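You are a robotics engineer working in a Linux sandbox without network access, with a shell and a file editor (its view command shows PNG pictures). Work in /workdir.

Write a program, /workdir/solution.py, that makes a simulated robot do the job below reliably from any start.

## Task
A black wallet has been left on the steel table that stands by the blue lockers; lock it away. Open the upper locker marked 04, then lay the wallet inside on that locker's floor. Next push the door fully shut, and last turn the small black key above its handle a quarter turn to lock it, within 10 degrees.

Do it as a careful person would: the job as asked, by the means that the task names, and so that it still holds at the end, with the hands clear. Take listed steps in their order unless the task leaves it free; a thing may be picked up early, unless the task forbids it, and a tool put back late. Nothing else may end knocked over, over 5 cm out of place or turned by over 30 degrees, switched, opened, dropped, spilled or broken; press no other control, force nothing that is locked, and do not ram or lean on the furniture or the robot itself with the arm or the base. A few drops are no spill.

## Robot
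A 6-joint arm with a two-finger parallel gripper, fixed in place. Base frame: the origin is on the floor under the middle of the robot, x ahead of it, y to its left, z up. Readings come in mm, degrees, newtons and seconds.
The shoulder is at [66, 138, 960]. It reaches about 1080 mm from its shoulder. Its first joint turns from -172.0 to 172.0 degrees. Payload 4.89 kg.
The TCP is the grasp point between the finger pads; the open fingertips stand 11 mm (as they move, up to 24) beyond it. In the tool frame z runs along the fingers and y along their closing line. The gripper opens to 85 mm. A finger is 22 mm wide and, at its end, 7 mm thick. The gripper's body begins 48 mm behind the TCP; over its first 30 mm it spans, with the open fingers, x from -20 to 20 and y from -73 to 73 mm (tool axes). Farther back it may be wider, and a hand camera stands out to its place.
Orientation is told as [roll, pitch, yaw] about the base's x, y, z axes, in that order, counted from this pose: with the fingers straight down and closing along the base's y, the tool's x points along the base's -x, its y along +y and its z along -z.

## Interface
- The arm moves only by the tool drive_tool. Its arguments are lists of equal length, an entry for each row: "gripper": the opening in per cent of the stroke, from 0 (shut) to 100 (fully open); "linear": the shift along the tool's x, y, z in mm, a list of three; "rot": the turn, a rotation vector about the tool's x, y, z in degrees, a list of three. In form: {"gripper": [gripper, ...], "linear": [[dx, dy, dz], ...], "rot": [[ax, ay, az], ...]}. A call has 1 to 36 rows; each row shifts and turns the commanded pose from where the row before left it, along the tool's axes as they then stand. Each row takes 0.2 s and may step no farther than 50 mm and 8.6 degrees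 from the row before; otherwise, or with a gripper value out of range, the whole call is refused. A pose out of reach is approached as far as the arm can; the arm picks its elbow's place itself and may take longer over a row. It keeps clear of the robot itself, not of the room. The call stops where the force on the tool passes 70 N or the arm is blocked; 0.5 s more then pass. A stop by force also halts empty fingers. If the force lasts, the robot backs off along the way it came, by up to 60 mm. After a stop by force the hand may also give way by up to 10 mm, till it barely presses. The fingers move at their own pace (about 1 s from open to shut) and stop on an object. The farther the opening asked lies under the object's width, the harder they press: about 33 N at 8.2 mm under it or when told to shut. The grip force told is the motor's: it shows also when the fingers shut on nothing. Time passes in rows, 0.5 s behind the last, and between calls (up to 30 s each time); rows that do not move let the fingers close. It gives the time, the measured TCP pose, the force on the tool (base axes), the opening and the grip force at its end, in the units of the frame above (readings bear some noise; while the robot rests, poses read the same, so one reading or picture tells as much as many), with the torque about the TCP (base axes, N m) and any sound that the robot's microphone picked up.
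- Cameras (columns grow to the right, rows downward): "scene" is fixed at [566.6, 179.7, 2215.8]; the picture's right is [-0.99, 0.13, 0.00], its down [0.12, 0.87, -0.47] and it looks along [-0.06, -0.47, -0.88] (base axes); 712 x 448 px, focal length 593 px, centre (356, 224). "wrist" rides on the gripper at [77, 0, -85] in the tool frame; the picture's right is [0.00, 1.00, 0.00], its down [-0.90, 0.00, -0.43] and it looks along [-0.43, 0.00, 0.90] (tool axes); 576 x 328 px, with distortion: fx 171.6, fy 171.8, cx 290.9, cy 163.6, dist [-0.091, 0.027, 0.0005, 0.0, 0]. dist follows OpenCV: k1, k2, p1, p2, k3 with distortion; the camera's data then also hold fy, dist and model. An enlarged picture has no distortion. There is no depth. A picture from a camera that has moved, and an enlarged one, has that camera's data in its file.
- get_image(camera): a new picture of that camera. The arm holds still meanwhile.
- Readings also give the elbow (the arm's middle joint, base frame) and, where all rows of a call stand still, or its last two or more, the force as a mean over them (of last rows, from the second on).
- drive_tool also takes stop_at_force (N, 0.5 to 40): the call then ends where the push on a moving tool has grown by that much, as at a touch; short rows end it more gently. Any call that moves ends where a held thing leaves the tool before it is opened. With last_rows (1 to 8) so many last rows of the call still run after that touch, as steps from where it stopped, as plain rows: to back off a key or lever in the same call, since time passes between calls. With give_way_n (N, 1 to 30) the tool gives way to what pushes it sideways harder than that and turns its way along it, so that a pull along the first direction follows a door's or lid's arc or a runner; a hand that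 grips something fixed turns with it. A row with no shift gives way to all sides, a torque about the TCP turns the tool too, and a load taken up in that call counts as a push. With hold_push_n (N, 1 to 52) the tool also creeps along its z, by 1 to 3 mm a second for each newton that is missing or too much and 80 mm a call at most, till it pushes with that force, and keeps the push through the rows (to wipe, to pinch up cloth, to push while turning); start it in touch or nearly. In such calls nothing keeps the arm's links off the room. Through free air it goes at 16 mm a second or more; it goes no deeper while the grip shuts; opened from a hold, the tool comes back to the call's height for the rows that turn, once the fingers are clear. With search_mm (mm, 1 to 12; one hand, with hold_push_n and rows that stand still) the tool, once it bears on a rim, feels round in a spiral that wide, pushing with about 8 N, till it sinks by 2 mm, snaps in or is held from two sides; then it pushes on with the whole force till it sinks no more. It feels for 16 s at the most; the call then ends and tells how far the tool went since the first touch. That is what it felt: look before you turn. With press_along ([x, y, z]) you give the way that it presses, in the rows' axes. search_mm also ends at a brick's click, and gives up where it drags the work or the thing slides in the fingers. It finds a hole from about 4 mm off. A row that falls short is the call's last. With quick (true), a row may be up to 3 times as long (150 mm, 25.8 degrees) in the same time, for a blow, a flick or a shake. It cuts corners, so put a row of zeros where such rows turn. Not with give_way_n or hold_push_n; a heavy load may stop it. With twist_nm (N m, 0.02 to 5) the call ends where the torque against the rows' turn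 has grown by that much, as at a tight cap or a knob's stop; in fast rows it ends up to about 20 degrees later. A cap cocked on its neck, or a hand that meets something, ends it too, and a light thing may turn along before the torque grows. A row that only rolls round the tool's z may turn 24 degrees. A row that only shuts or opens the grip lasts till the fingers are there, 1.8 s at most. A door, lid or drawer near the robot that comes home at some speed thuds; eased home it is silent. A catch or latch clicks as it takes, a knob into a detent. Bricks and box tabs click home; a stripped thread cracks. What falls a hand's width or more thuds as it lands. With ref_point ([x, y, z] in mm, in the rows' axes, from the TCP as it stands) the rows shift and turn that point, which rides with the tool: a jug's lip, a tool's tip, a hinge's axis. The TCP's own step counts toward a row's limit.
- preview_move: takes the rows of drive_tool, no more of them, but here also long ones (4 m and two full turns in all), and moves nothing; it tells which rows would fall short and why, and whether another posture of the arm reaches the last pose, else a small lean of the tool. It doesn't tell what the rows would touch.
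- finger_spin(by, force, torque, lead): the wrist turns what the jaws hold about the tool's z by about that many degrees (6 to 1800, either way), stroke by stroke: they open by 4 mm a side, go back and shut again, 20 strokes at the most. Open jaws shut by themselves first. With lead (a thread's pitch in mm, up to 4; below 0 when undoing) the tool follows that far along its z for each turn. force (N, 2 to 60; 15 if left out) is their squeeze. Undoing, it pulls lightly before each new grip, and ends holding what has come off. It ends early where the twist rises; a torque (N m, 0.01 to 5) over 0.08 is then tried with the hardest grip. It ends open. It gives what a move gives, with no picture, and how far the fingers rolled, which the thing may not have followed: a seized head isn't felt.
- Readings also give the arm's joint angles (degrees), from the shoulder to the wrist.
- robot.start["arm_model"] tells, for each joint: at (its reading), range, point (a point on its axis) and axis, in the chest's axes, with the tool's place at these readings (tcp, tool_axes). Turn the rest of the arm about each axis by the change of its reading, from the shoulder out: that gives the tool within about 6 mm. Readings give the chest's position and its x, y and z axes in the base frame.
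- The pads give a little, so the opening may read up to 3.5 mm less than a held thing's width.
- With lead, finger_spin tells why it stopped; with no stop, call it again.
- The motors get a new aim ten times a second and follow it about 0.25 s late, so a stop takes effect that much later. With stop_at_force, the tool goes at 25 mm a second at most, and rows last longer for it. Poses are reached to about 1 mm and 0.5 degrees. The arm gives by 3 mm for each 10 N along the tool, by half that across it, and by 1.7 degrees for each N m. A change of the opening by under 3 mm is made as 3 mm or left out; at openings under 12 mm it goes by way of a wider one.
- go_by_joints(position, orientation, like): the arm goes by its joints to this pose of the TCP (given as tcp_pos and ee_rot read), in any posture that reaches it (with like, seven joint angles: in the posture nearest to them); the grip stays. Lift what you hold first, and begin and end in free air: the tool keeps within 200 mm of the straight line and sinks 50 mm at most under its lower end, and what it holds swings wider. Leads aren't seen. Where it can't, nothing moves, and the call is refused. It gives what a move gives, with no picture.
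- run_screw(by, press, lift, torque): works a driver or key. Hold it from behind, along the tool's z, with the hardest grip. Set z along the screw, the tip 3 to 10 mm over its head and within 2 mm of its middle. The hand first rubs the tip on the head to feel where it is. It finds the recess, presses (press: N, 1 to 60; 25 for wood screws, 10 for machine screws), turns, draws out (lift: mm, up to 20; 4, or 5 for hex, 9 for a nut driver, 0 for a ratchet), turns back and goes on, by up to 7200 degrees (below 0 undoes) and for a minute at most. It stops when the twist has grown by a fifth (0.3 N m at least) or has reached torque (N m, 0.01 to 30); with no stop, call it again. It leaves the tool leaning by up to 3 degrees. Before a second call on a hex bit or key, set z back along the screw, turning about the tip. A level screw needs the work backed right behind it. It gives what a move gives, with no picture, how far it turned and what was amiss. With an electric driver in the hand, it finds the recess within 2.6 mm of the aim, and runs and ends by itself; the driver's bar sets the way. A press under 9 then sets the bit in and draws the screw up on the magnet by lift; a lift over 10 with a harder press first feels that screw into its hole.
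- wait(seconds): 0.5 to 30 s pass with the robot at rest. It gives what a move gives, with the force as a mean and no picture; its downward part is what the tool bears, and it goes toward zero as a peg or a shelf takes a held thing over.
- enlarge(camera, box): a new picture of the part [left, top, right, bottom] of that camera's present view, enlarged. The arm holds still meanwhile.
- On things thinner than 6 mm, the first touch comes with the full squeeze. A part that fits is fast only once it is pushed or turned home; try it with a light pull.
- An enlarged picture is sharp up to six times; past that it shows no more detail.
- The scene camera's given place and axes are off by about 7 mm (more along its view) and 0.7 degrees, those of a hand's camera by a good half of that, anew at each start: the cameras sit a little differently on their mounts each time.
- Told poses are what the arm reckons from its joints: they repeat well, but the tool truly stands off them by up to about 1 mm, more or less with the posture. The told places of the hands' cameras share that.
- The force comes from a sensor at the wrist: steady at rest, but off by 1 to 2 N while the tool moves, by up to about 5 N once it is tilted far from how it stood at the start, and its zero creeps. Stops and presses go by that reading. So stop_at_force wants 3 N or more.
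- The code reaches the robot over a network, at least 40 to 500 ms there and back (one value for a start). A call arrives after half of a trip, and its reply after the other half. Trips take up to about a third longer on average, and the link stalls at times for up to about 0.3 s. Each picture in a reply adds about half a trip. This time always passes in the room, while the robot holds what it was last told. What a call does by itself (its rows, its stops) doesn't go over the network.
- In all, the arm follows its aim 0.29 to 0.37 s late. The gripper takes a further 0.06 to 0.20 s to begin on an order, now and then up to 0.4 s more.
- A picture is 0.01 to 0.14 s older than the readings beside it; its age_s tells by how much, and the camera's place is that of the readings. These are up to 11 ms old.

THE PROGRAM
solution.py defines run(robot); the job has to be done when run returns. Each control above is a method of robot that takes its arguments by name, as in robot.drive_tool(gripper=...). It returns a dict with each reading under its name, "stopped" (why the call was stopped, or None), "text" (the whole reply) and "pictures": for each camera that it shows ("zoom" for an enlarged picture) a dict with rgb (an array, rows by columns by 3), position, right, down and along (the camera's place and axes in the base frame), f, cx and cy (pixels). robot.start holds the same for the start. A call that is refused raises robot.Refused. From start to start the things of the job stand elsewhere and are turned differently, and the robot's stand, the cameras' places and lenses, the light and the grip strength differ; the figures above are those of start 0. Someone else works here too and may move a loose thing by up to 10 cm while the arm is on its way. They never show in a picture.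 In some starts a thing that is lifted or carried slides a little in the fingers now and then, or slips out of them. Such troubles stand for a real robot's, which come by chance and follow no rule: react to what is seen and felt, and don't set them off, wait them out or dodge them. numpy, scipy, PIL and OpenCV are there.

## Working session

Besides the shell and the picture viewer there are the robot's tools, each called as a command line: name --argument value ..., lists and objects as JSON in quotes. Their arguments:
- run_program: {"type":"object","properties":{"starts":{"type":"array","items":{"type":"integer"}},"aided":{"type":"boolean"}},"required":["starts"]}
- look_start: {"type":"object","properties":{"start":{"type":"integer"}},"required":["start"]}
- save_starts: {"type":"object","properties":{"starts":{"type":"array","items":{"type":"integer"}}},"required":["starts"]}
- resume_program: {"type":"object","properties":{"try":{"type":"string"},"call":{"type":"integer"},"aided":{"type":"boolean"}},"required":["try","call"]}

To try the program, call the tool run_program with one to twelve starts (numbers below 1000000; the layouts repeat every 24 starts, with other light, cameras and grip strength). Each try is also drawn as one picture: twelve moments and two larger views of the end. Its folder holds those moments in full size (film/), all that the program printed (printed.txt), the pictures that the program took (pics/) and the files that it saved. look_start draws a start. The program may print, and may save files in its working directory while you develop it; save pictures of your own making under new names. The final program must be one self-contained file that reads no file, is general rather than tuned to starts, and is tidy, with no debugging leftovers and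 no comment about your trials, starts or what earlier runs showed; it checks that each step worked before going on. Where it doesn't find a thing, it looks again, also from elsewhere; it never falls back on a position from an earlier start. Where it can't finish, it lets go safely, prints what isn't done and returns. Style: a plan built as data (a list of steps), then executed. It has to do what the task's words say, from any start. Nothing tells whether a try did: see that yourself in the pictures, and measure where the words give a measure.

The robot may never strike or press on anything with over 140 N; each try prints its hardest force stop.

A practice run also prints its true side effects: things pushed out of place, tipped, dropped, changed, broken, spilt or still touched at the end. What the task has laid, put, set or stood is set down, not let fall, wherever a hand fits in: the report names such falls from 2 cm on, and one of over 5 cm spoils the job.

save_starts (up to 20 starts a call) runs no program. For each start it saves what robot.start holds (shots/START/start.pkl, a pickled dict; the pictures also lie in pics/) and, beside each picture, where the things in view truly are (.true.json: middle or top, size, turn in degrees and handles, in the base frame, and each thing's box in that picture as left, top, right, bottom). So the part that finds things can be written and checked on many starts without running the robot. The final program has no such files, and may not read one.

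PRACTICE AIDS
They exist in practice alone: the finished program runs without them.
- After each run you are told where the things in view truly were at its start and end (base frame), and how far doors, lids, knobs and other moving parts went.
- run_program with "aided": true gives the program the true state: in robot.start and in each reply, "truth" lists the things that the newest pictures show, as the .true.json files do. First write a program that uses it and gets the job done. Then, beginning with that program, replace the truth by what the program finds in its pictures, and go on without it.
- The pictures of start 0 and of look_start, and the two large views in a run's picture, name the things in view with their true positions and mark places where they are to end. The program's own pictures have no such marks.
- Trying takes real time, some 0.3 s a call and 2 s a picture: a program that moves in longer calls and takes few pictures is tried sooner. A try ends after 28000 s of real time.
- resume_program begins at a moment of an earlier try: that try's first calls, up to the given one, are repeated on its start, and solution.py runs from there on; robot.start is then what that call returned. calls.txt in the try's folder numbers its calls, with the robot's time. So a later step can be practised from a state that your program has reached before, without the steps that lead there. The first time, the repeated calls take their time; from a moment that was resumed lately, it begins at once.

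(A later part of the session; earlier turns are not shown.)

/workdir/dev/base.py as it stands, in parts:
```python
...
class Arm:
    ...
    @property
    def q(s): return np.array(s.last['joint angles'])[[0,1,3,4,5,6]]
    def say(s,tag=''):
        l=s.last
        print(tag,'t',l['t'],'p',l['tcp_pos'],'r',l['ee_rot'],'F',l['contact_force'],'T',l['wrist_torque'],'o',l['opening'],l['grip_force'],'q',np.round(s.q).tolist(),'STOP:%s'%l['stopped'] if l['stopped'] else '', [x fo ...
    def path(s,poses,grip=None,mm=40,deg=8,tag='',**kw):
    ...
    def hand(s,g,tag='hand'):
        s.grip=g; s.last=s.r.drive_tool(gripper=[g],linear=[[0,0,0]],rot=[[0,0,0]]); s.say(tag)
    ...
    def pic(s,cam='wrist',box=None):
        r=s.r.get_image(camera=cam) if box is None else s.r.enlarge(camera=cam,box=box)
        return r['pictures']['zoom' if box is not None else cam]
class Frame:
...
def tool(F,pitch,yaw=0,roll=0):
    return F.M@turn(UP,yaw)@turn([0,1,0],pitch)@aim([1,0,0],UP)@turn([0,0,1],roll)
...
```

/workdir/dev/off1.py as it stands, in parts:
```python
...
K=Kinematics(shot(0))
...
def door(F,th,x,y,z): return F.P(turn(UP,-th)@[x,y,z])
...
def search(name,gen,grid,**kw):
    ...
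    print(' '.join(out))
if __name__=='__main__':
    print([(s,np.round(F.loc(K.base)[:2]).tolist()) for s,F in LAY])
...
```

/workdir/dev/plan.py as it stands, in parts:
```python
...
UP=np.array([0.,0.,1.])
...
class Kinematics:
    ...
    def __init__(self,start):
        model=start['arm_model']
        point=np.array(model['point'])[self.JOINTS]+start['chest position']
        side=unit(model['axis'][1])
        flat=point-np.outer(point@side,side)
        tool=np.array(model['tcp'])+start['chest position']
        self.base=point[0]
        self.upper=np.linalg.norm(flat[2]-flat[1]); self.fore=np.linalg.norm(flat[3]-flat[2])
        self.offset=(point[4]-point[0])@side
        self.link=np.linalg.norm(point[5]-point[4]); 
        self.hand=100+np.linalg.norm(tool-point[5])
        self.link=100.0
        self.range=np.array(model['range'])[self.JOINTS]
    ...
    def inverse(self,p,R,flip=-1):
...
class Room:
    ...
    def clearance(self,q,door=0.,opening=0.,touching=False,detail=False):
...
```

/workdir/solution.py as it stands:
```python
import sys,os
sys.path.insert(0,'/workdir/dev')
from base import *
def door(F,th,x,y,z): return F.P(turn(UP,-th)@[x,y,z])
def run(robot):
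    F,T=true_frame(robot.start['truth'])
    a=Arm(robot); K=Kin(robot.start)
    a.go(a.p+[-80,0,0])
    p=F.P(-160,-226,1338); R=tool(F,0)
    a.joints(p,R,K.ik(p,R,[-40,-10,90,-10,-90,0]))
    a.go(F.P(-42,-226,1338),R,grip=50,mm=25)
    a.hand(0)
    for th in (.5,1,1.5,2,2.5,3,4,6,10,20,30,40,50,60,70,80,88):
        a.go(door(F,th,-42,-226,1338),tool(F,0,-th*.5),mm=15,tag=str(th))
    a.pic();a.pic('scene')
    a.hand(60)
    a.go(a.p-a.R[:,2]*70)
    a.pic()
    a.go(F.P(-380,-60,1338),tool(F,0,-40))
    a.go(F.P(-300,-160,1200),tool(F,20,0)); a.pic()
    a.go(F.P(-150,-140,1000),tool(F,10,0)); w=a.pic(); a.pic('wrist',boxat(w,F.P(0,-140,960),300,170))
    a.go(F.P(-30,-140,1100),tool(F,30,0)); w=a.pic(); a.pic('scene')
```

```bash
cd /workdir; cat > dev/off2.py <<'E'
from off1 import *
import off1
def tip(p,R,d=24): return (p-R[:,2]*d,R)
for top in (80,90):
    def g(F,z,pitch,y0,y1,roll):
        ths=np.linspace(35,top,7)
        return [(door(F,t,33,-255,z),tool(F,pitch,y0+(y1-y0)*(t-35)/(top-35),roll)) for t in ths],ths
    search(f'swing {top}',g,[(1050,1200,1550),(0,20),(0,20,40),(0,20,40),(0,90)],touching=True)
    def g(F,z,pitch,y0,y1,roll):
        ths=np.linspace(top+8,0,10)
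        return [tip(door(F,t,-12,-220,z),tool(F,pitch,y0+(y1-y0)*(top+8-t)/(top+8),roll)) for t in ths],np.minimum(ths,top)
    search(f'shut {top}',g,[(1050,1150,1600),(-20,0,20),(-15,0,15,30),(0,),(0,-90)],touching=True)
def g(F,yaw,roll,y): return [(F.P(-22,y,944)-tool(F,0,yaw,roll)[:,2]*b,tool(F,0,yaw,roll)) for b in (0,50,100)],[85]*3
search('lay',g,[(0,10,20,30),(90,-90),(-140,-160)],touching=True,opening=18)
def g(F,yaw,roll,y): return [(F.P(-112,y,889)-tool(F,0,yaw,roll)[:,2]*b,tool(F,0,yaw,roll)) for b in (0,30,70)],[85]*3
search('pinch',g,[(-40,-30,-20,-10,0),(90,-90),(-400,-450,-500,-600,-700)],touching=True,opening=50)
for wx,wy in ((220,-580),(220,-650),(120,-650),(150,-730),(300,-650),(0,-800),(100,-430)):
    def g(F,pitch,yaw,roll): return [tip(F.P(x,wy,898+h),tool(F,pitch,yaw,roll)) for x in np.linspace(wx,-70,8) for h in (0,25)],[85]*16
    search(f'drag {wx,wy}',g,[(25,35,45),(-40,-20,0,20),(0,90,-90)],touching=True)
E
cd dev; python3 off2.py | cut -c1-520
```

```text
== swing 80
 fixed best [((1050, 0, 0, 0, 0), -500), ((1050, 0, 0, 0, 90), -500), ((1050, 0, 0, 20, 0), -500), ((1050, 0, 0, 20, 90), -500)]
0:(1050, 0, 40, 0, 90)=31door 1:(1200, 20, 0, 0, 0)=-28reach 2:(1550, 0, 40, 0, 90)=31door 3:(1550, 0, 20, 0, 90)=22door 4:(1050, 0, 20, 0, 90)=22door 5:(1050, 0, 20, 0, 90)=22door 6:(1050, 0, 0, 0, 0)=-500j5 7:(1050, 20, 20, 20, 90)=11door 9:(1050, 0, 40, 0, 90)=27j5 12:(1050, 0, 40, 0, 90)=30j5 16:(1050, 0, 20, 0, 90)=22door 17:(1050, 0, 20, 0, 90)=22door 20:(1050, 0, 40, 0, 90)=31door 21:(1050, 0, 40, 0, 90)=31door
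== shut 80
 fixed best [((1050, -20, -15, 0, 0), -500), ((1050, -20, -15, 0, -90), -500), ((1050, -20, 0, 0, 0), -500), ((1050, -20, 0, 0, -90), -500)]
0:(1050, 0, -15, 0, -90)=33j5 1:(1050, -20, -15, 0, 0)=5j3 2:(1050, 0, 0, 0, -90)=29door 3:(1600, 0, 0, 0, -90)=29door 4:(1050, 0, -15, 0, 0)=30j5 5:(1050, 0, -15, 0, -90)=37door 6:(1050, -20, -15, 0, 0)=-500j5 7:(1150, -20, -15, 0, 0)=26door 9:(1150, 0, -15, 0, -90)=37door 12:(1150, 0, 0, 0, -90)=29door 16:(1050, 0, -15, 0, -90)=37door 17:(1150, 0, -15, 0, -90)=37door 20:(1050, 0, 0, 0, -90)=29door 21:(1050, 0, 0, 0, -90)=29door
== swing 90
 fixed best [((1050, 0, 0, 0, 0), -500), ((1050, 0, 0, 0, 90), -500), ((1050, 0, 0, 20, 0), -500), ((1050, 0, 0, 20, 90), -500)]
0:(1050, 0, 40, 0, 90)=31door 1:(1050, 20, 0, 0, 0)=-30reach 2:(1550, 0, 40, 20, 90)=31door 3:(1550, 0, 20, 0, 90)=22door 4:(1050, 0, 20, 0, 90)=22door 5:(1050, 0, 20, 0, 90)=22door 6:(1050, 0, 0, 0, 0)=-500reach 7:(1050, 20, 20, 20, 90)=11door 9:(1050, 0, 40, 0, 90)=27j5 12:(1050, 0, 40, 0, 90)=30j5 16:(1050, 0, 20, 0, 90)=22door 17:(1050, 0, 20, 0, 90)=22door 20:(1050, 0, 40, 0, 90)=31door 21:(1050, 0, 40, 0, 90)=31door
== shut 90
 fixed best [((1050, -20, -15, 0, 0), -500), ((1050, -20, -15, 0, -90), -500), ((1050, -20, 0, 0, 0), -500), ((1050, -20, 0, 0, -90), -500)]
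0:(1050, 0, -15, 0, 0)=25j5 1:(1050, 20, -15, 0, 0)=9pole 2:(1050, 0, 0, 0, -90)=25door 3:(1050, 0, 0, 0, -90)=22pole 4:(1050, 0, 0, 0, -90)=25door 5:(1050, 0, -15, 0, -90)=31door 6:(1050, -20, -15, 0, 0)=-500self 7:(1150, -20, -15, 0, 0)=22door 9:(1050, 0, -15, 0, -90)=31door 12:(1050, 0, 0, 0, -90)=25door 16:(1050, 0, -15, 0, -90)=31door 17:(1150, 0, -15, 0, -90)=31door 20:(1050, 0, 0, 0, -90)=25door 21:(1050, 0, 0, 0, -90)=25door
== lay
 fixed best [((10, -90, -140), -4), ((10, 90, -140), -4), ((10, -90, -160), -7), ((10, 90, -160), -7)]
0:(0, 90, -160)=58lowlk 1:(0, 90, -140)=24j3 2:(0, 90, -160)=58lowlk 3:(0, 90, -160)=53j3 4:(0, 90, -160)=58lowlk 5:(0, 90, -160)=58lowlk 6:(10, 90, -140)=-4self 7:(0, 90, -160)=58lowlk 9:(0, 90, -160)=58lowlk 12:(0, 90, -160)=58lowlk 16:(0, 90, -160)=58lowlk 17:(0, 90, -160)=58lowlk 20:(0, 90, -160)=58lowlk 21:(0, 90, -160)=58lowlk
== pinch
 fixed best [((-40, 90, -600), 9), ((-40, -90, -600), 9), ((-40, 90, -500), -3), ((-40, 90, -400), -3)]
0:(-20, 90, -500)=54table 1:(-40, 90, -700)=44table 2:(-20, 90, -400)=54table 3:(-30, 90, -700)=50table 4:(-30, 90, -400)=50table 5:(-30, 90, -400)=46j3 6:(-40, 90, -700)=44table 7:(-20, 90, -450)=54table 9:(-20, 90, -400)=54table 12:(-20, 90, -700)=54table 16:(-20, 90, -400)=54table 17:(-30, 90, -400)=45j3 20:(-30, 90, -450)=50table 21:(-30, 90, -400)=50table
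== drag (220, -580)
 fixed best [((25, -40, 0), 25), ((25, -40, 90), 4), ((25, -40, -90), 4), ((25, -20, 0), 3)]
0:(35, -20, 0)=34nozzle 1:(35, -40, 0)=42table 2:(25, 0, 0)=25table 3:(35, -20, 0)=42table 4:(35, -20, 0)=40nozzle 5:(35, -40, 0)=29nozzle 6:(35, -40, 0)=42table 7:(25, -40, 0)=25table 9:(35, -20, 0)=38nozzle 12:(35, -20, 0)=37nozzle 16:(25, -40, 0)=25table 17:(35, -40, 0)=34pole 20:(35, -20, 0)=26nozzle 21:(35, -20, 0)=36nozzle
== drag (220, -650)
 fixed best [((25, -40, 0), -500), ((25, -40, 90), -500), ((25, -40, -90), -500), ((25, -20, 0), -500)]
0:(25, -40, 0)=5nozzle 1:(35, -40, 90)=17nozzle 2:(35, 20, 90)=12nozzle 3:(35, 20, 90)=12nozzle 4:(35, -40, 90)=6nozzle 5:(35, -40, 90)=9nozzle 6:(35, -40, 90)=19table 7:(25, -40, 0)=-500j3 9:(25, -40, 0)=5nozzle 12:(25, -40, 0)=5nozzle 16:(25, -40, 0)=5nozzle 17:(25, -40, 0)=5nozzle 20:(25, -40, 0)=5nozzle 21:(25, -40, 0)=5nozzle
== drag (120, -650)
 fixed best [((35, -40, 90), 15), ((35, -40, -90), 15), ((25, -40, 0), 13), ((35, -40, 0), 6)]
0:(45, -40, 90)=34table 1:(45, -40, 90)=34table 2:(45, 0, 90)=34table 3:(45, -40, 90)=34table 4:(45, -40, 90)=34table 5:(45, -40, 90)=30pole 6:(45, -40, 90)=34table 7:(25, -20, 0)=25table 9:(45, -40, 90)=34table 12:(45, -40, 90)=34table 16:(45, -40, 90)=34table 17:(45, -40, 90)=19pole 20:(45, 0, 90)=34table 21:(45, -40, 90)=34table
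== drag (150, -730)
 fixed best [((25, -40, 0), -500), ((25, -40, 90), -500), ((25, -40, -90), -500), ((25, -20, 0), -500)]
0:(35, -20, 0)=20nozzle 1:(35, 0, 0)=37nozzle 2:(35, 20, 0)=42table 3:(35, 0, 0)=37nozzle 4:(35, -40, 90)=19table 5:(35, -40, 90)=8pole 6:(45, -20, 90)=33nozzle 7:(25, -40, 0)=-500j3 9:(35, -40, 90)=19table 12:(35, 0, 0)=37nozzle 16:(35, -40, 90)=15j3 17:(25, 0, 0)=6pole 20:(45, -20, 90)=33nozzle 21:(35, -40, 90)=19table
== drag (300, -650)
 fixed best [((25, -40, 0), -500), ((25, -40, 90), -500), ((25, -40, -90), -500), ((25, -20, 0), -500)]
0:(25, -40, 0)=-500j3 1:(25, -20, 90)=-11nozzle 2:(25, 20, 90)=4table 3:(25, -20, 90)=-11nozzle 4:(25, -20, 0)=-15nozzle 5:(25, -40, 0)=-500j3 6:(25, -40, 0)=-1nozzle 7:(25, -40, 0)=-500j3 9:(25, -40, 0)=-500j3 12:(25, -20, 0)=-19nozzle 16:(25, -40, 0)=-500j3 17:(25, -40, 0)=-500j3 20:(35, 20, 90)=-6pole 21:(25, -20, 0)=-20nozzle
== drag (0, -800)
 fixed best [((25, -40, 0), -10), ((25, -40, 90), -10), ((25, -40, -90), -10), ((25, -20, 0), -500)]
0:(45, -40, 0)=47pole 1:(45, -40, 0)=53table 2:(45, 0, 0)=53table 3:(45, -40, 0)=53table 4:(45, 0, 0)=21pole 5:(35, 0, 0)=28pole 6:(45, -40, 0)=53table 7:(25, -40, 0)=25table 9:(45, -40, 0)=46pole 12:(45, 0, 0)=53table 16:(45, -40, 0)=52pole 17:(45, -20, 0)=34pole 20:(35, -40, 0)=42pole 21:(45, -40, 0)=19pole
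== drag (100, -430)
 fixed best [((45, -20, 0), 45), ((35, -20, 0), 40), ((45, -20, 90), 34), ((45, 0, 90), 32)]
0:(45, 0, 0)=53table 1:(45, 0, 0)=53table 2:(45, 0, 0)=53table 3:(45, 0, 0)=53table 4:(45, 0, 0)=53table 5:(45, -20, 0)=53table 6:(45, 0, 0)=53table 7:(45, 0, 0)=53table 9:(45, -20, 0)=53table 12:(45, 0, 0)=53table 16:(45, 0, 0)=53table 17:(45, -20, 0)=53table 20:(45, 0, 0)=53table 21:(45, 0, 0)=53table
```

```bash
cd /workdir; cat > dev/off3.py <<'E'
from off1 import *
from scipy.spatial.transform import Rotation
def tools(F,pitch,yaw,roll):
    a=np.stack(np.broadcast_arrays(yaw+F.yaw,pitch,roll),-1)
    return (Rotation.from_euler('ZYX',a.reshape(-1,3),degrees=True).as_matrix()@aim([1,0,0],UP)).reshape(a.shape[:-1]+(3,3))
def dpt(F,th,x,y,z):
    a=np.radians(th); v=np.stack(np.broadcast_arrays(x*np.cos(a)+y*np.sin(a),-x*np.sin(a)+y*np.cos(a),z),-1); return v@F.M.T+F.o
def cem(F,make,lo,hi,flip=-1,**kw):
    rng=np.random.default_rng(0); lo,hi=np.array(lo,float),np.array(hi,float); rm=Room(K,F)
    X=rng.uniform(lo,hi,(500,len(lo))); best=None
    for it in range(4):
        p,R,d=make(F,*X.T[:,:,None]); n,m=p.shape[:2]
        q=K.inverse(p.reshape(-1,3),R.reshape(-1,3,3),flip); D=np.broadcast_to(d,(n,m))
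        c=rm.clearance(q,D.ravel(),**kw).reshape(n,m).min(1); q=q.reshape(n,m,6)
        c=np.minimum(c,np.nan_to_num(3*(40-np.abs(np.diff(q,axis=1)).max((1,2))),nan=-500))
        o=np.argsort(-c)[:10]; best=(X[o[0]],c[o[0]],rm.clearance(q[o[0]],D[o[0]],detail=True,**kw))
        X=np.vstack([X[o],np.clip(np.repeat(X[o],15,0)+rng.normal(size=(150,len(lo)))*(hi-lo)*.12/(it+1),lo,hi)])
    return best
def rep(name,make,lo,hi,which=(1,6,7,3,20),flips=(-1,1),**kw):
    for flip in flips:
        print(name,flip,' | '.join('%d: %s %.0f %s'%(s,np.round(b[0]).astype(int).tolist(),b[1],b[2][0]) for s,F in LAY if s in which for b in [cem(F,make,lo,hi,flip,**kw)]))
t=np.linspace(0,1,10)
if __name__=='__main__':
  for top in (45,75,85):
    def pull(F,p0,p1,y0,y1,roll):
        th=top*t+0*p0; return dpt(F,th,-42,-226,1338),tools(F,p0+(p1-p0)*t,y0+(y1-y0)*t-th,np.round(roll)*180),th
    rep(f'pull{top}',pull,[-40,-40,-25,-25,0],[50,50,30,45,1],touching=True,opening=12)
  for top in (75,85):
    def swing(F,z,p0,p1,y0,y1,roll):
        th=40+(top-40)*t+0*z; return dpt(F,th,33,-255,z),tools(F,p0+(p1-p0)*t,y0+(y1-y0)*t,roll),th
    rep(f'swing{top}',swing,[1000,-50,-50,-30,-40,-180],[1720,60,60,100,90,180],touching=True)
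    def shut(F,z,p0,p1,y0,y1,roll):
        th=(top+8)*(1-t)+0*z; R=tools(F,p0+(p1-p0)*t,y0+(y1-y0)*t,roll); return dpt(F,th,-12,-225,z)-24*R[...,2],R,np.minimum(th,top)
    rep(f'shut{top}',shut,[1000,-50,-30,-80,-30,-180],[1720,60,30,20,30,180],touching=True)
E
cd dev; time python3 off3.py
```

```text
pull45 -1 1: [10, 1, -9, 36, 0] 28 handle | 3: [-5, -1, -17, 18, 0] 30 handle | 6: [-3, 8, -7, 3, 0] 31 handle | 7: [2, 2, 0, 0, 0] 32 handle | 20: [7, 0, 5, 30, 0] 28 handle
pull45 1 1: [-12, 50, -3, 45, 1] -308 j5 | 3: [-12, 50, -3, 45, 1] -330 j5 | 6: [19, 34, 5, 45, 1] -159 j5 | 7: [14, 0, 19, 45, 1] -124 j5 | 20: [23, 50, 9, 45, 1] -373 j5
pull75 -1 1: [-35, -34, -25, -2, 0] 15 pole | 3: [-20, -25, -21, 5, 0] 25 j5 | 6: [-29, -32, -25, -13, 0] 20 handle | 7: [-4, 0, -2, 29, 0] 28 handle | 20: [-24, -23, -8, 16, 0] 25 handle
pull75 1 1: [20, 50, 30, 45, 1] -420 j5 | 3: [20, 50, 30, 45, 1] -420 j5 | 6: [0, 50, 5, 45, 1] -403 j5 | 7: [1, 50, 18, 45, 1] -360 j5 | 20: [48, 50, 8, 45, 0] -425 j5
pull85 -1 1: [-40, -31, -25, 14, 0] 7 pole | 3: [-23, -23, -25, 25, 1] 23 handle | 6: [-36, -26, -25, 0, 0] 14 pole | 7: [11, -1, -24, 45, 0] 27 handle | 20: [-26, -21, -6, 28, 0] 24 handle
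pull85 1 1: [50, 50, 7, -20, 1] -425 j5 | 3: [50, 50, -4, -7, 1] -425 j5 | 6: [20, 50, 30, 45, 1] -422 j5 | 7: [0, 50, 5, 45, 1] -396 j5 | 20: [50, 50, -13, 33, 0] -426 j5
swing75 -1 1: [1720, -5, -19, 100, 87, -180] 44 door | 3: [1720, -14, -22, 99, 83, -153] 44 door | 6: [1720, -4, 8, 95, 85, 26] 44 door | 7: [1604, -2, -3, 88, 62, -25] 42 door | 20: [1308, 12, 4, 52, 40, -42] 37 door
swing75 1 1: [1369, 6, 6, 25, 69, 18] -146 j5 | 3: [1190, -6, 2, 46, 56, 111] -58 j5 | 6: [1347, 11, 33, 47, 53, 13] -185 j5 | 7: [1073, -2, 1, 24, 11, 96] -48 j5 | 20: [1236, 3, 2, 74, 89, -72] -47 j5
shut75 -1 1: [1699, -20, -19, -8, -28, 136] 38 door | 3: [1094, -37, -4, -36, -7, -41] 45 door | 6: [1000, 27, 21, -44, -14, -101] 36 j5 | 7: [1023, 21, -16, -41, -16, -122] 56 door | 20: [1126, -37, 3, -27, 2, -38] 39 door
shut75 1 1: [1434, 60, 9, 20, 5, -82] -307 j5 | 3: [1349, 60, 21, 20, 3, -33] -315 j5 | 6: [1528, 50, 30, 20, -5, 8] -231 j5 | 7: [1178, 4, 4, 18, 30, -13] -64 j5 | 20: [1000, 60, 5, 20, 29, -60] -341 j5
swing85 -1 1: [1665, -13, -11, 100, 90, -150] 45 door | 3: [1719, -8, -18, 100, 90, -136] 40 door | 6: [1720, -9, 6, 100, 83, -138] 46 door | 7: [1602, -7, -6, 79, 47, -131] 41 door | 20: [1060, -13, -9, 55, 59, 36] 37 door
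swing85 1 1: [1256, -16, 4, 31, 80, 52] -146 j5 | 3: [1000, 8, -9, 45, 65, 52] -64 j5 | 6: [1389, 33, 42, 31, 52, -93] -186 j5 | 7: [1000, -10, -1, 32, 15, -58] -77 j5 | 20: [1574, 4, 2, 80, 90, -31] -59 j5
shut85 -1 1: [1699, -19, -24, -8, -25, 138] 33 door | 3: [1068, -28, -9, -27, -1, -49] 39 door | 6: [1000, 29, 7, -35, -21, 54] 37 door | 7: [1006, 17, 4, -37, -16, 64] 48 j5 | 20: [1150, -15, 0, -3, -9, 129] 33 door
shut85 1 1: [1558, 60, 22, 20, -10, -117] -319 j5 | 3: [1442, 60, 24, 20, -5, 12] -324 j5 | 6: [1382, 52, 30, 20, -14, 180] -270 j5 | 7: [1393, 12, 6, 20, 30, -180] -81 j5 | 20: [1212, 60, 22, 20, 27, -160] -346 j5
real	1m23.668s
user	1m18.425s
sys	0m5.049s
```

```bash
mkdir -p /workdir/src; cd /workdir; cat > src/10_head.py <<'E'
"""Lock the wallet away in locker 04.

The wallet is wider than the gripper opens, so it is slid over the table's
edge, pinched by its faces, set on the front of the locker's floor and slid in.

Lengths are in mm and angles in degrees.  Furniture is described in the locker
frame: its origin lies on the floor under the hinge of door 04, x runs into the
locker, y to the left and z up.  Where that frame stands is found by camera.
"""
from collections import namedtuple

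import cv2
import numpy as np
from scipy import ndimage, optimize
from scipy.spatial.transform import Rotation

UP = np.array([0.0, 0.0, 1.0])
TOOL_DOWN = np.diag([-1.0, 1.0, -1.0])
TOOL_LEVEL = np.array([[0.0, 0.0, 1.0], [0.0, -1.0, 0.0], [1.0, 0.0, 0.0]])

# The hand.
STROKE = 85.0
TIP_REACH = 24.0                # shut fingertips beyond the TCP
TIP_HALF = (11.0, 7.0)          # half the shut fingertips, along tool x and y

# The furniture and the wallet.
DOOR_WIDTH, DOOR_THICKNESS, DOOR_PITCH = 258.0, 20.0, 300.0
LOCKER_FLOOR, DOOR_TOP = 935.0, 1781.0
HANDLE = np.array([-42.0, -226.0, 1338.0])
KEY = np.array([-27.0, -226.0, 1442.0])
TABLE_TOP, TABLE_FRONT, TABLE_BACK = 880.0, -90.0, 340.0
TABLE_RIGHT, TABLE_LEFT = -1110.0, -315.0
WALLET = np.array([110.0, 92.0, 18.0])

ROOM_BOXES = [
    ((0, 450), (0, 330), (0, 1800)),                # left pair of lockers
    ((0, 450), (-279, -DOOR_WIDTH), (0, 1800)),     # right side wall
    ((0, 450), (-279, 0), (0, LOCKER_FLOOR)),       # locker under 04
    ((-50, 0), (62, 86), (1280, 1460)),             # neighbour's handle and key
    ((TABLE_FRONT, TABLE_BACK), (TABLE_RIGHT, TABLE_LEFT), (840, TABLE_TOP)),
    ((-10, TABLE_BACK), (TABLE_RIGHT, TABLE_LEFT), (0, 840)),
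    ((-300, 450), (345, 500), (0, 2400)),           # side wall of the room
    ((450, 600), (-2500, 500), (0, 2400)),          # back wall
    ((-2000, -1250), (-2500, 900), (0, 2400)),      # cabinet across the aisle
]
ROOM_RODS = [
    ((120, -650, 1065), (120, -650, 1210), 16),     # spray nozzle
    ((120, -650, 1215), (350, -950, 1215), 14),     # its pipe
    ((260, -1030, 880), (260, -1030, 1050), 45),    # bottle
    ((30, -970, 870), (30, -970, 880), 30),         # spray button
]
DOOR_BOXES = [
    ((0, DOOR_THICKNESS), (-DOOR_WIDTH, 0), (LOCKER_FLOOR, DOOR_TOP)),
    ((-50, 0), (-236, -216), (1280, 1460)),         # handle and key
    ((20, 45), (-240, -212), (1400, 1460)),         # lock
]
STAND_BOXES = [((-140, 170), (-205, 180), (0, 810)),            # base frame
               ((-115, 25), (-260, -120), (1520, 1630))]
STAND_RODS = [((-80, -172, 800), (-72, -180, 1520), 32)]


class Failed(Exception):
    """A step did not work out."""


# ---------------------------------------------------------------- geometry

def unit(v):
    v = np.asarray(v, float)
    return v / np.linalg.norm(v, axis=-1, keepdims=True)


def dot(a, b):
    return (a * b).sum(-1)


def vec(*parts):
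    return np.stack(np.broadcast_arrays(*parts), -1).astype(float)


def spin(points, degrees):
    """Points turned about the vertical."""
    points = np.asarray(points, float)
    c, s = np.cos(np.radians(degrees)), np.sin(np.radians(degrees))
    x, y, z = points[..., 0], points[..., 1], points[..., 2]
    return vec(c * x - s * y, s * x + c * y, z)


def angle_between(a, b):
    return np.degrees(Rotation.from_matrix(a.T @ b).magnitude())


def box_distance(points, box):
    gaps = [np.maximum(low - points[..., i], points[..., i] - high)
            for i, (low, high) in enumerate(box)]
    outside = np.sqrt(sum(np.maximum(gap, 0) ** 2 for gap in gaps))
    return outside + np.minimum(np.maximum.reduce(gaps), 0)


def rod_distance(points, a, b, radius):
    a, b = np.array(a, float), np.array(b, float)
    along = np.clip((points - a) @ (b - a) / ((b - a) @ (b - a)), 0, 1)
    return np.linalg.norm(points - a - along[..., None] * (b - a), axis=-1) - radius


class Frame:
    """Where the locker frame stands in the base frame."""

    def __init__(self, x, y, yaw):
        self.origin, self.yaw = np.array([x, y, 0.0]), yaw

    def point(self, local):
        return self.origin + spin(local, self.yaw)

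    def way(self, local):
        return spin(local, self.yaw)

    def local(self, point):
        return spin(point - self.origin, -self.yaw)

    def on_door(self, local, opened):
        return self.point(spin(local, -opened))

    def tool(self, yaw=0.0, pitch=0.0, roll=0.0):
        """Tool axes, counted from: pointing into the locker, camera on top."""
        angles = vec(yaw + self.yaw, pitch, roll)
        turns = Rotation.from_euler("ZYX", angles.reshape(-1, 3), degrees=True)
        return (turns.as_matrix() @ TOOL_LEVEL).reshape(angles.shape[:-1] + (3, 3))


def tip_at(point, axes, toward):
    """TCP that brings the shut fingertips, moving toward, to touch at point."""
    lead = np.einsum("...ij,...i->...j", axes, np.broadcast_to(toward, axes.shape[:-1]))
    corner = vec(TIP_HALF[0] * np.clip(5 * lead[..., 0], -1, 1),
                 TIP_HALF[1] * np.clip(5 * lead[..., 1], -1, 1), TIP_REACH)
    return point - np.einsum("...ij,...j->...i", axes, corner)


E
cat > src/20_plan.py <<'E'
# ---------------------------------------------------------------- planning

class Kinematics:
    """The arm in closed form, with the wrist bent so that the hand hangs low."""

    JOINTS = [0, 1, 3, 4, 5, 6]

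    def __init__(self, start):
        model = start["arm_model"]
        point = np.array(model["point"])[self.JOINTS]
        axis = unit(np.array(model["axis"])[self.JOINTS])
        flat = point - np.outer(point @ axis[1], axis[1])
        self.base = point[0] + start["chest position"]
        self.upper = np.linalg.norm(flat[2] - flat[1])
        self.fore = np.linalg.norm(flat[3] - flat[2])
        self.offset = (point[4] - point[0]) @ axis[1]
        self.link = abs((point[5] - point[4]) @ axis[4])
        self.hand = (model["tcp"] - point[4]) @ axis[5]
        self.low, self.high = np.array(model["range"])[self.JOINTS].T
        self.low[[2, 4]] = 10, -165         # stay off the singular postures
        self.high[4] = -12

    def forward(self, joints):
        j = np.radians(np.atleast_2d(joints)).T[:, :, None]
        out = np.hstack([np.cos(j[0]), np.sin(j[0]), 0 * j[0]])
        side = np.cross(UP, out)

        def leaning(angle):
            return out * np.sin(angle) + UP * np.cos(angle)

        elbow = self.base + self.upper * leaning(j[1])
        fore = elbow + self.fore * leaning(j[1] + j[2])
        link = leaning(j[1] + j[2] - j[3] + np.pi / 2)
        wrist = fore + self.offset * side + self.link * link
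        z = side * np.cos(j[4]) + np.cross(side, link) * np.sin(j[4])
        x = -link * np.cos(j[5]) - np.cross(z, link) * np.sin(j[5])
        return dict(out=out, side=side, elbow=elbow, fore=fore, link=link, wrist=wrist,
                    tcp=wrist + self.hand * z, axes=np.stack([x, np.cross(z, x), z], -1))

    def inverse(self, tcp, axes):
        """Joint angles for tool poses; NaN where out of reach."""
        x, z = axes[..., 0], axes[..., 2]
        wrist = tcp - self.hand * z - self.base
        with np.errstate(invalid="ignore", divide="ignore"):
            j0 = (np.arctan2(wrist[..., 1], wrist[..., 0])
                  - np.arcsin(self.offset / np.hypot(wrist[..., 0], wrist[..., 1])))
            out = vec(np.cos(j0), np.sin(j0), 0)
            side = np.cross(UP, out)
            link = unit(np.cross(side, z))
            fore = wrist - self.link * link
            ahead, up = dot(fore, out), fore[..., 2]
            j2 = np.arccos((ahead ** 2 + up ** 2 - self.upper ** 2 - self.fore ** 2)
                           / (2 * self.upper * self.fore))
            j1 = np.arctan2(ahead, up) - np.arctan2(self.fore * np.sin(j2),
                                                    self.upper + self.fore * np.cos(j2))
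            j3 = j1 + j2 + np.pi / 2 - np.arctan2(dot(link, out), link[..., 2])
            j4 = -np.arccos(dot(z, side))
            j5 = np.arctan2(-dot(x, np.cross(z, link)), -dot(x, link))
        joints = np.degrees(vec(j0, j1, j2, j3, j4, j5))
        joints[..., 3] = (joints[..., 3] - self.low[3] + 10) % 360 + self.low[3] - 10
        return joints


def beads(a, b, radius, count):
    return [(a + (b - a) * t, radius) for t in np.linspace(0, 1, count)]


def packed(balls):
    return np.stack([c for c, _ in balls], 1), np.array([r for _, r in balls])


def hand_balls(opening, fingers=True, wallet=False):
    """The hand, and what it holds, as balls in the tool frame."""
    balls = [((80, 0, -95), 30), ((50, 0, -115), 22), ((0, 0, -65), 25)]
    for s in (-1, 1):
        balls.append(((0, s * (28 + opening / 4), -60), 24))
        if fingers:
            balls += [((0, s * (opening / 2 + 16), -30), 17),
                      ((0, s * (opening / 2 + 4), -5), 13),
                      ((0, s * (opening / 2 + 2), 12), 12)]
    if wallet:
        balls += [((63 * np.cos(a), 0, 45 + 63 * np.sin(a)), 12)
                  for a in np.radians(np.arange(0, 360, 24))]
    return balls


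class Planner:
    """Finds hand angles and paths that keep the arm off the room and itself."""

    def __init__(self, kinematics):
        self.kin = kinematics
        self.frame = None
        self.door = 0.0
        self.random = np.random.default_rng(0)

    def clearance(self, joints, hand, door=None):
        """The least room left, in mm; a degree short of a joint's end counts 3."""
        shape = np.shape(joints)[:-1]
        joints = np.reshape(joints, (-1, 6))
        door = np.broadcast_to(self.door if door is None else door, shape).reshape(-1, 1)
        result = np.full(len(joints), -500.0)
        valid = ~np.isnan(joints).any(1)
        if valid.any():
            result[valid] = self._clearance(joints[valid], hand, door[valid])
        return result.reshape(shape)

    def _clearance(self, joints, hand, door):
        kin, f = self.kin, self.kin.forward(joints)
        side, z = f["side"], f["axes"][..., 2]
        base, corner = kin.base + 0 * side, f["wrist"] - kin.link * f["link"]
        inner = (beads(base + 138 * side, f["elbow"] + 138 * side, 55, 7)
                 + beads(f["elbow"] - 5 * side, f["elbow"] + 150 * side, 62, 3)
                 + beads(f["elbow"], f["fore"], 44, 7))
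        outer = (beads(corner - 20 * f["link"], f["wrist"], 45, 3)
                 + beads(f["wrist"] - 20 * z, f["tcp"] - 95 * z, 43, 5)
                 + [(f["tcp"] + f["axes"] @ np.array(c, float), r) for c, r in hand])
        points, radii = packed(inner + beads(f["fore"] - 15 * side, corner, 45, 3) + outer)
        gaps = ([box_distance(points, box) for box in STAND_BOXES]
                + [rod_distance(points, *rod) for rod in STAND_RODS])
        local = self.frame.local(points)
        on_door = spin(local, door)
        gaps += ([box_distance(local, box) for box in ROOM_BOXES]
                 + [rod_distance(local, *rod) for rod in ROOM_RODS]
                 + [box_distance(on_door, box) for box in DOOR_BOXES])
        a, a_radii = packed(outer)
        b, b_radii = packed(inner[:-2] + beads(base - 150 * UP, base + 20 * UP, 68, 3))
        squares = dot(a, a)[:, :, None] + dot(b, b)[:, None] - 2 * a @ b.transpose(0, 2, 1)
        return np.minimum.reduce([
            (np.minimum.reduce(gaps) - radii).min(1),
            (np.sqrt(np.abs(squares)) - a_radii[:, None] - b_radii).min((1, 2)),
            3 * np.minimum(joints - kin.low, kin.high - joints).min(1),
            dot(f["wrist"] - base, f["out"]) - 70])

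    def choose(self, motion, hand, enough=30.0, least=4.0, **ranges):
        """Settings of a motion that leave room and lie near the liked ones.

        Each range is (low, liked, high).  motion(**settings) gives TCP places,
        tool axes and the door's angle along the motion."""
        low, liked, high = np.array(list(ranges.values()), float).T
        span = np.maximum(high - low, 1e-9)
        tries = np.vstack([liked, self.random.uniform(low, high, (600, len(low)))])
        for width in (0.15, 0.08, 0.05, 0.03, 0.0):
            tcp, axes, door = motion(**dict(zip(ranges, tries.T[:, :, None])))
            joints = self.kin.inverse(tcp, axes)
            jump = np.nan_to_num(np.abs(np.diff(joints, axis=1)), nan=99).max((1, 2), initial=0)
            room = np.minimum(self.clearance(joints, hand, door).min(1), 3 * (45 - jump))
            score = np.minimum(room, enough) - 12 * np.linalg.norm((tries - liked) / span, axis=1)
            order = np.argsort(-score)[:10]
            best, best_room = tries[order[0]], room[order[0]]
            near = np.repeat(tries[order], 15, 0)
            near += width * (self.random.normal(size=near.shape) * span + liked - near)
            tries = np.vstack([tries[order], np.clip(near, low, high)])
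        if best_room < least:
            raise Failed("the arm has no room for that")
        settings = dict(zip(ranges, best))
        self.note = ({k: round(v) for k, v in settings.items()}, round(best_room))  # DEV
        print("   choose", *self.note)  # DEV
        tcp, axes, _ = motion(**settings)
        return tcp, np.broadcast_to(axes, tcp.shape + (3,)), settings

    def route(self, start, goal, hand, level=False):
        """Joint waypoints from start to goal; with level, the hand stays level."""
        ends = np.array([start, goal])
        end_room = self.clearance(ends, hand)
        for margin in (45.0, 28.0, 15.0, 6.0):
            def free(a, b):
                steps = np.linspace(a, b, int(np.abs(b - a).max() / 2.5) + 2)
                away = np.abs(steps[:, None] - ends).max(2)
                need = np.minimum(margin, (end_room - 3 + away * margin / 50).min(1))
                return (self.clearance(steps, hand) >= need).all()

            path = self._grow(ends, free, level)
            if path is not None:
                return self._shorten(path, free)
        raise Failed("there is no free path for the arm")

    def _grow(self, ends, free, level):
        """Two random trees, grown from both ends until they meet."""
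        if free(*ends):
            return list(ends)
        low = np.maximum(ends.min(0) - [50, 35, 45, 50, 50, 30], self.kin.low)
        high = np.minimum(ends.max(0) + [50, 35, 45, 50, 50, 30], self.kin.high)
        trees = [[[ends[0]]], [[ends[1]]]]

        def nearest(tree, joints):
            return min(tree, key=lambda path: np.abs(path[-1] - joints).sum())

        for turn in range(400):
            mine, other = trees[turn % 2], trees[1 - turn % 2]
            target = self.random.uniform(low, high)
            if level:
                target[3], target[5] = target[1] + target[2] - 90, ends[0][5]
            path = nearest(mine, target)
            step = target - path[-1]
            node = path[-1] + step * min(1, self.random.uniform(8, 40) / np.abs(step).max())
            if free(path[-1], node):
                mine.append(path + [node])
                rest = nearest(other, node)
                if free(node, rest[-1]):
                    whole = mine[-1] + rest[::-1]
                    return whole[::-1] if turn % 2 else whole
        return None

    def _shorten(self, path, free):
        for _ in range(40):
            if len(path) < 3:
                break
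            i, k = sorted(self.random.choice(len(path) - 1, 2, replace=False))
            a, b = (path[n] + (path[n + 1] - path[n]) * self.random.random() for n in (i, k))
            if free(path[i], path[k + 1]):
                path = path[:i + 1] + path[k + 1:]
            elif free(a, b):
                path = path[:i + 1] + [a, b] + path[k + 1:]
        return path


E
cat > src/30_arm.py <<'E'
# ---------------------------------------------------------------- the robot

class Arm:
    """The robot's controls, by absolute poses."""

    def __init__(self, robot):
        self.robot, self.reading = robot, robot.start
        self.asked = min(self.opening, STROKE)

    @property
    def tcp(self):
        return np.array(self.reading["tcp_pos"], float)

    @property
    def axes(self):
        turn = Rotation.from_euler("xyz", self.reading["ee_rot"], degrees=True)
        return turn.as_matrix() @ TOOL_DOWN

    @property
    def joints(self):
        return np.array(self.reading["joint angles"], float)[Kinematics.JOINTS]

    @property
    def opening(self):
        return self.reading["opening"]

    @property
    def force(self):
        return np.array(self.reading["contact_force"], float)

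    def _rows(self, rows, **options):
        """Run rows of (shift, turn); tells whether they were stopped."""
        for first in range(0, len(rows), 36):
            shifts, turns = zip(*rows[first:first + 36])
            self.reading = self.robot.drive_tool(
                gripper=[100 * self.asked / STROKE] * len(shifts),
                linear=np.round(shifts, 3).tolist(), rot=np.round(turns, 4).tolist(), **options)
            dev_say(self, options)  # DEV
            if self.reading["stopped"]:
                return True
        return False

    def follow(self, places, axes, pace=40.0, rest=0, **options):
        """Go through poses, pace mm a row at most; tells whether it was stopped."""
        here, held, rows = self.tcp, self.axes, []
        for place, wanted in zip(places, axes):
            turn = Rotation.from_matrix(held.T @ wanted).as_rotvec(degrees=True)
            count = int(max(np.linalg.norm(place - here) / pace, np.linalg.norm(turn) / 8)) + 1
            step = Rotation.from_rotvec(turn / count, degrees=True).as_matrix()
            for _ in range(count):
                rows.append((held.T @ (place - here) / count, turn / count))
                held = held @ step
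            here = place
        return self._rows(rows + [(np.zeros(3), np.zeros(3))] * rest, **options)

    def move(self, place, axes=None, pace=30.0, within=6.0, **options):
        """Go straight to a pose through free air, and check the arrival."""
        axes = self.axes if axes is None else axes
        for _ in range(3):
            if self.follow([place], [axes], pace, **options):
                raise Failed("the hand met something: " + self.reading["stopped"])
            if np.linalg.norm(self.tcp - place) < within and angle_between(self.axes, axes) < within:
                return
        raise Failed("the arm falls short of its aim")

    def shift(self, step, pace=30.0, **options):
        return self.follow([self.tcp + step], [self.axes], pace, **options)

    def touch(self, step, force=5.0, pace=3.0):
        """Go gently until something is felt; tells whether it was."""
        return self.shift(step, pace, stop_at_force=force)

    def grip(self, opening):
        self.asked = opening
        self._rows([(np.zeros(3), np.zeros(3))])

    def settle(self):
        """The force at rest."""
        self.reading = self.robot.wait(seconds=0.5)
        return self.force

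    def swap_posture(self, place, axes, joints):
        turn = Rotation.from_matrix(axes @ TOOL_DOWN).as_euler("xyz", degrees=True)
        self.reading = self.robot.go_by_joints(
            position=place.tolist(), orientation=turn.tolist(),
            like=np.insert(joints, 2, 0).tolist())
        dev_say(self, "joints")  # DEV

    def picture(self, camera="wrist"):
        return self.robot.get_image(camera=camera)["pictures"][camera]

    def close_up(self, box, camera="wrist"):
        return self.robot.enlarge(camera=camera, box=box)["pictures"]["zoom"]


E
cat > dev/devsay.py <<'E'
DEV = {}
def dev_say(a, tag=''):
    l=a.reading; F=DEV.get('frame')
    p=np.array(l['tcp_pos']); f=np.array(l['contact_force']); R=a.axes
    if F is not None: p=F.local(p); f=spin(f,-F.yaw); R=spin(R.T,-F.yaw).T
    e=Rotation.from_matrix(R@TOOL_LEVEL.T).as_euler('ZYX',degrees=True)
    extra=[x for x in l['text'].split('\n') if x.split(':')[0] not in ('t','tcp_pos','ee_rot','contact_force','wrist_torque','opening','grip_force','joint angles','elbow','chest position','chest axes') and not x.startswith('joints allow')]
    print('  %.1f p%s e%s F%s T%s o%.1f/%.0f q%s %s %s'%(l['t'],np.round(p,1).tolist(),np.round(e,1).tolist(),np.round(f,1).tolist(),np.round(a.axes.T@l['wrist_torque'],2).tolist(),l['opening'],l['grip_force'],np.round(a.joints).astype(int).tolist(),tag or '',' | '.join(extra)[:260]))
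def dev_truth(reading):
    return {x['name']:x for x in reading['truth']}
def dev_frame(start):
    T=dev_truth(start); a=T['top right locker key']['axis']; p=T['top right locker door']['pivot']
    return Frame(p[0],p[1],np.degrees(np.arctan2(-a[1],-a[0])))
import warnings; warnings.simplefilter('ignore')
E
cat > dev/exp1.py <<'E'
def travel(arm,pl,place,axes,hand,level=False):
    path=pl.route(arm.joints,pl.kin.inverse(place,axes),hand,level)
    qs=[]
    for a,b in zip(path,path[1:]):
        f=pl.kin.forward(np.linspace(a,b,9)); L=np.linalg.norm(np.diff(f['tcp'],axis=0),axis=1).sum()
        n=int(max(np.abs(b-a).max()/6,L/36))+1
        qs+=list(np.linspace(a,b,n+1)[1:])
    f=pl.kin.forward(np.array(qs)); print('   route',len(path),len(qs))
    if arm.follow(f['tcp'],f['axes'],48): raise Failed('stopped')
    if np.linalg.norm(arm.tcp-place)>1.5: arm.move(place,axes)
def run(robot):
    F=DEV['frame']=dev_frame(robot.start); T=dev_truth(robot.start)
    arm=Arm(robot); kin=Kinematics(robot.start); pl=Planner(kin); pl.frame=F
    arm.shift([-120,0,0])
    p=F.point([-160,-300,1338]); R=F.tool()
    arm.swap_posture(p,R,kin.inverse(p,R))
    arm.grip(0); H=hand_balls(0); HT=hand_balls(0,False)
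    w=F.local(np.array(T['wallet']['centre'])); w[2]=898
    # side views of the hand
    sc=robot.start['pictures']['scene']
    def zoom(P,wd=140):
        d=P-sc['position']; u=sc['cx']+sc['f']*(d@sc['right'])/(d@sc['along']); v=sc['cy']+sc['f']*(d@sc['down'])/(d@sc['along'])
        u=np.clip(u,wd/2,712-wd/2); v=np.clip(v,wd*.32,448-wd*.32)
        arm.close_up([int(u-wd/2),int(v-wd*.31),int(u+wd/2),int(v+wd*.31)],'scene')
    end=np.array([-70,-560,898.]); t=np.linspace(0,1,6)[:,None]
    def drag(yaw,pitch,roll):
        pts=np.vstack([w+[0,0,30],w+(end-w)*t,end+[0,0,30]]); R=F.tool(yaw+0*pts[:,0],pitch,roll)
        return tip_at(F.point(pts),R,-UP),R,0
    P,R,s=pl.choose(drag,HT,yaw=(-60,0,40),pitch=(20,45,55),roll=(-90,0,90))
    travel(arm,pl,P[0],R[0],H); arm.picture(); zoom(arm.tcp-60*R[0][:,2],200)
    arm.settle(); dev_say(arm)
    arm.touch(-45*UP,5); arm.settle(); dev_say(arm); zoom(arm.tcp)
    arm.shift(F.way(end-w),10,hold_push_n=8,press_along=(arm.axes.T@-UP).tolist())
    arm.settle(); dev_say(arm); zoom(arm.tcp)
    arm.shift(40*UP); r=robot.get_image(camera='wrist'); print(r.get('truth'))
    zoom(arm.tcp)
    # feel table top and edge
    R=F.tool(0,35,0); travel(arm,pl,tip_at(F.point([-60,-420,905]),R,-UP),R,H); arm.touch(-40*UP); arm.settle(); dev_say(arm); print('tip',F.local(arm.tcp+R@[-11,0,24]))
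    arm.shift(40*UP)
    R=F.tool(0,0,0); travel(arm,pl,F.point([-140,-420,868]),R,H); arm.touch(F.way([50,0,0])); arm.settle(); dev_say(arm); print('tip',F.local(arm.tcp+R@[0,0,24]))
    arm.shift(F.way([-40,0,0]))
    R=F.tool(0,0,0); travel(arm,pl,F.point([-50,-180,1200]),R,H); arm.touch(F.way([50,0,0])); arm.settle(); dev_say(arm); print('tip',F.local(arm.tcp+R@[0,0,24]))
    arm.shift(F.way([-40,0,0]))
E
cat > dev/build.sh <<'E'
#!/bin/bash
# build.sh [experiment file]
cd /workdir
if [ -n "$1" ]; then cat $(ls src/*.py | grep -v 90_) dev/devsay.py "$1" > solution.py; else cat src/*.py dev/devsay.py > solution.py; fi
python3 -m py_compile solution.py
E
chmod +x dev/build.sh; dev/build.sh dev/exp1.py
```

```text
(no output)
```

run_program --starts '[4]' --aided true

```text
start 4: the program ran to its end; ended at 53 s after 28 calls; force stops 0; side effects: none; picture: runs/006_start4/film.png
truly, at the start (base frame, mm): top right locker door middle [656.0, -317.0, 1357.0], turned to 0.0 degrees (shut 0.0, open 105.0); wallet middle [423.0, -714.0, 889.0], turned -42.0 degrees; top right locker key middle [584.0, -383.0, 1437.0], turned to 0.0 degrees (shut 90.0, open 0.0); top left locker door middle [868.0, -105.0, 1357.0], turned to 0.0 degrees (shut 0.0, open 105.0); top left locker key middle [796.0, -171.0, 1437.0], turned to 0.0 degrees (shut 90.0, open 0.0)
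truly, at the end (base frame, mm): top right locker door middle [656.0, -317.0, 1357.0], turned to -0.0 degrees (shut 0.0, open 105.0); wallet middle [296.0, -569.0, 889.0], turned -42.0 degrees; top right locker key middle [584.0, -383.0, 1437.0], turned to -0.0 degrees (shut 90.0, open 0.0); top left locker key middle [796.0, -171.0, 1437.0], turned to 0.0 degrees (shut 90.0, open 0.0); top left locker door middle [868.0, -105.0, 1357.0], turned to 0.0 degrees (shut 0.0, open 105.0)
truly, parts that move: top right locker door turns from 0 (shut) to 105 (open) degrees: 0 at the start, 0 to 0 on the way, -0 at the end; top right locker key turns from 90 (shut) to 0 (open) degrees: 0 at the start, 0 to 0 on the way, -0 at the end; top left locker door turns from 0 (shut) to 105 (open) degrees: 0 at the start, 0 to 0 on the way, 0 at the end; top left locker key turns from 90 (shut) to 0 (open) degrees: 0 at the start, 0 to 0 on the way, 0 at the end; spotting table spray button slides from 0 (shut) to 4 (open) mm: -0 at the start, -0 to -0 on the way, -0 at the end
ton', 'centre': [78.0, -926.0, 886.0], 'handles': [[78.0, -926.0, 891.0]], 'moves': 'slides', 'axis': [0.0, 0.0, -1.0], 'now': -0.0, 'shut_open': [0.0, 4.0]}]
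   route 2 4
  26.1 p[-72.8, -419.8, 927.7] e[-0.2, 35.0, -0.1] F[0.1, -0.0, -0.2] T[0.04, 0.01, 0.02] o0.0/29 q[-80, 14, 112, -4, -62, -22]  
  28.8 p[-72.4, -420.2, 903.2] e[-0.1, 35.1, 0.1] F[0.5, 0.6, 0.6] T[-0.05, -0.08, -0.0] o0.0/29 q[-80, 16, 114, -1, -62, -22] {'stop_at_force': 5.0} stopped in row 11: the force on the tool changed by as much as was asked; the commanded pose now lies on the row's line, as far along as the tool got
  29.9 p[-72.3, -420.1, 903.2] e[-0.1, 35.1, 0.1] F[0.6, 0.6, 0.3] T[-0.05, -0.09, 0.01] o0.0/28 q[-80, 16, 114, -1, -62, -22]  mean force: [0.73, 0.05, 0.46]
tip [ -58.98671545 -420.0921387   880.42349304]
  30.9 p[-72.8, -419.8, 943.1] e[-0.1, 35.2, 0.1] F[0.9, 0.8, -0.8] T[-0.08, -0.01, 0.01] o0.0/29 q[-80, 13, 111, -7, -62, -22]  
   route 6 16
  35.2 p[-140.0, -420.4, 868.1] e[0.1, -0.4, -0.2] F[0.7, 1.7, -1.0] T[-0.21, 0.12, 0.03] o0.0/29 q[-95, 23, 147, 80, -40, 0]  
  38.0 p[-114.3, -420.7, 867.9] e[0.1, -0.3, -0.1] F[-0.5, 1.8, -0.8] T[-0.26, 0.1, 0.01] o0.0/29 q[-91, 24, 142, 77, -44, 0] {'stop_at_force': 5.0} stopped in row 11: the force on the tool changed by as much as was asked; the commanded pose now lies on the row's line, as far along as the tool got
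  39.0 p[-114.4, -420.6, 867.8] e[0.1, -0.3, -0.1] F[0.1, 1.7, -0.9] T[-0.22, 0.12, 0.02] o0.0/29 q[-91, 24, 142, 77, -44, 0]  mean force: [1.25, 1.15, -1.02]
tip [ -90.4098772  -420.58711345  867.8       ]
  40.1 p[-154.0, -419.7, 867.6] e[0.1, -0.2, -0.1] F[1.1, 1.6, -1.0] T[-0.2, 0.14, 0.04] o0.0/29 q[-98, 22, 149, 81, -37, 0]  
   route 8 33
  47.8 p[-49.9, -180.8, 1199.5] e[0.0, -0.1, -0.2] F[0.8, 2.1, -1.0] T[-0.28, 0.09, 0.03] o0.0/29 q[-43, -4, 107, 13, -92, 0]  
  50.6 p[-24.3, -181.2, 1200.8] e[-0.1, -0.0, -0.1] F[-0.4, 1.5, -1.3] T[-0.22, 0.17, 0.03] o0.0/29 q[-43, -1, 103, 12, -92, 0] {'stop_at_force': 5.0} stopped in row 11: the force on the tool changed by as much as was asked; the commanded pose now lies on the row's line, as far along as the tool got
  51.6 p[-24.3, -181.1, 1200.7] e[0.0, -0.0, -0.1] F[-0.1, 1.8, -1.4] T[-0.23, 0.18, 0.03] o0.0/28 q[-43, -1, 103, 12, -92, 0]  mean force: [1.19, 1.15, -1.25]
tip [-2.53762595e-01 -1.81090047e+02  1.20070000e+03]
  52.7 p[-64.2, -180.2, 1200.1] e[-0.1, -0.1, -0.1] F[1.1, 1.7, -1.1] T[-0.22, 0.12, 0.05] o0.0/29 q[-43, -6, 108, 12, -92, 0]
```

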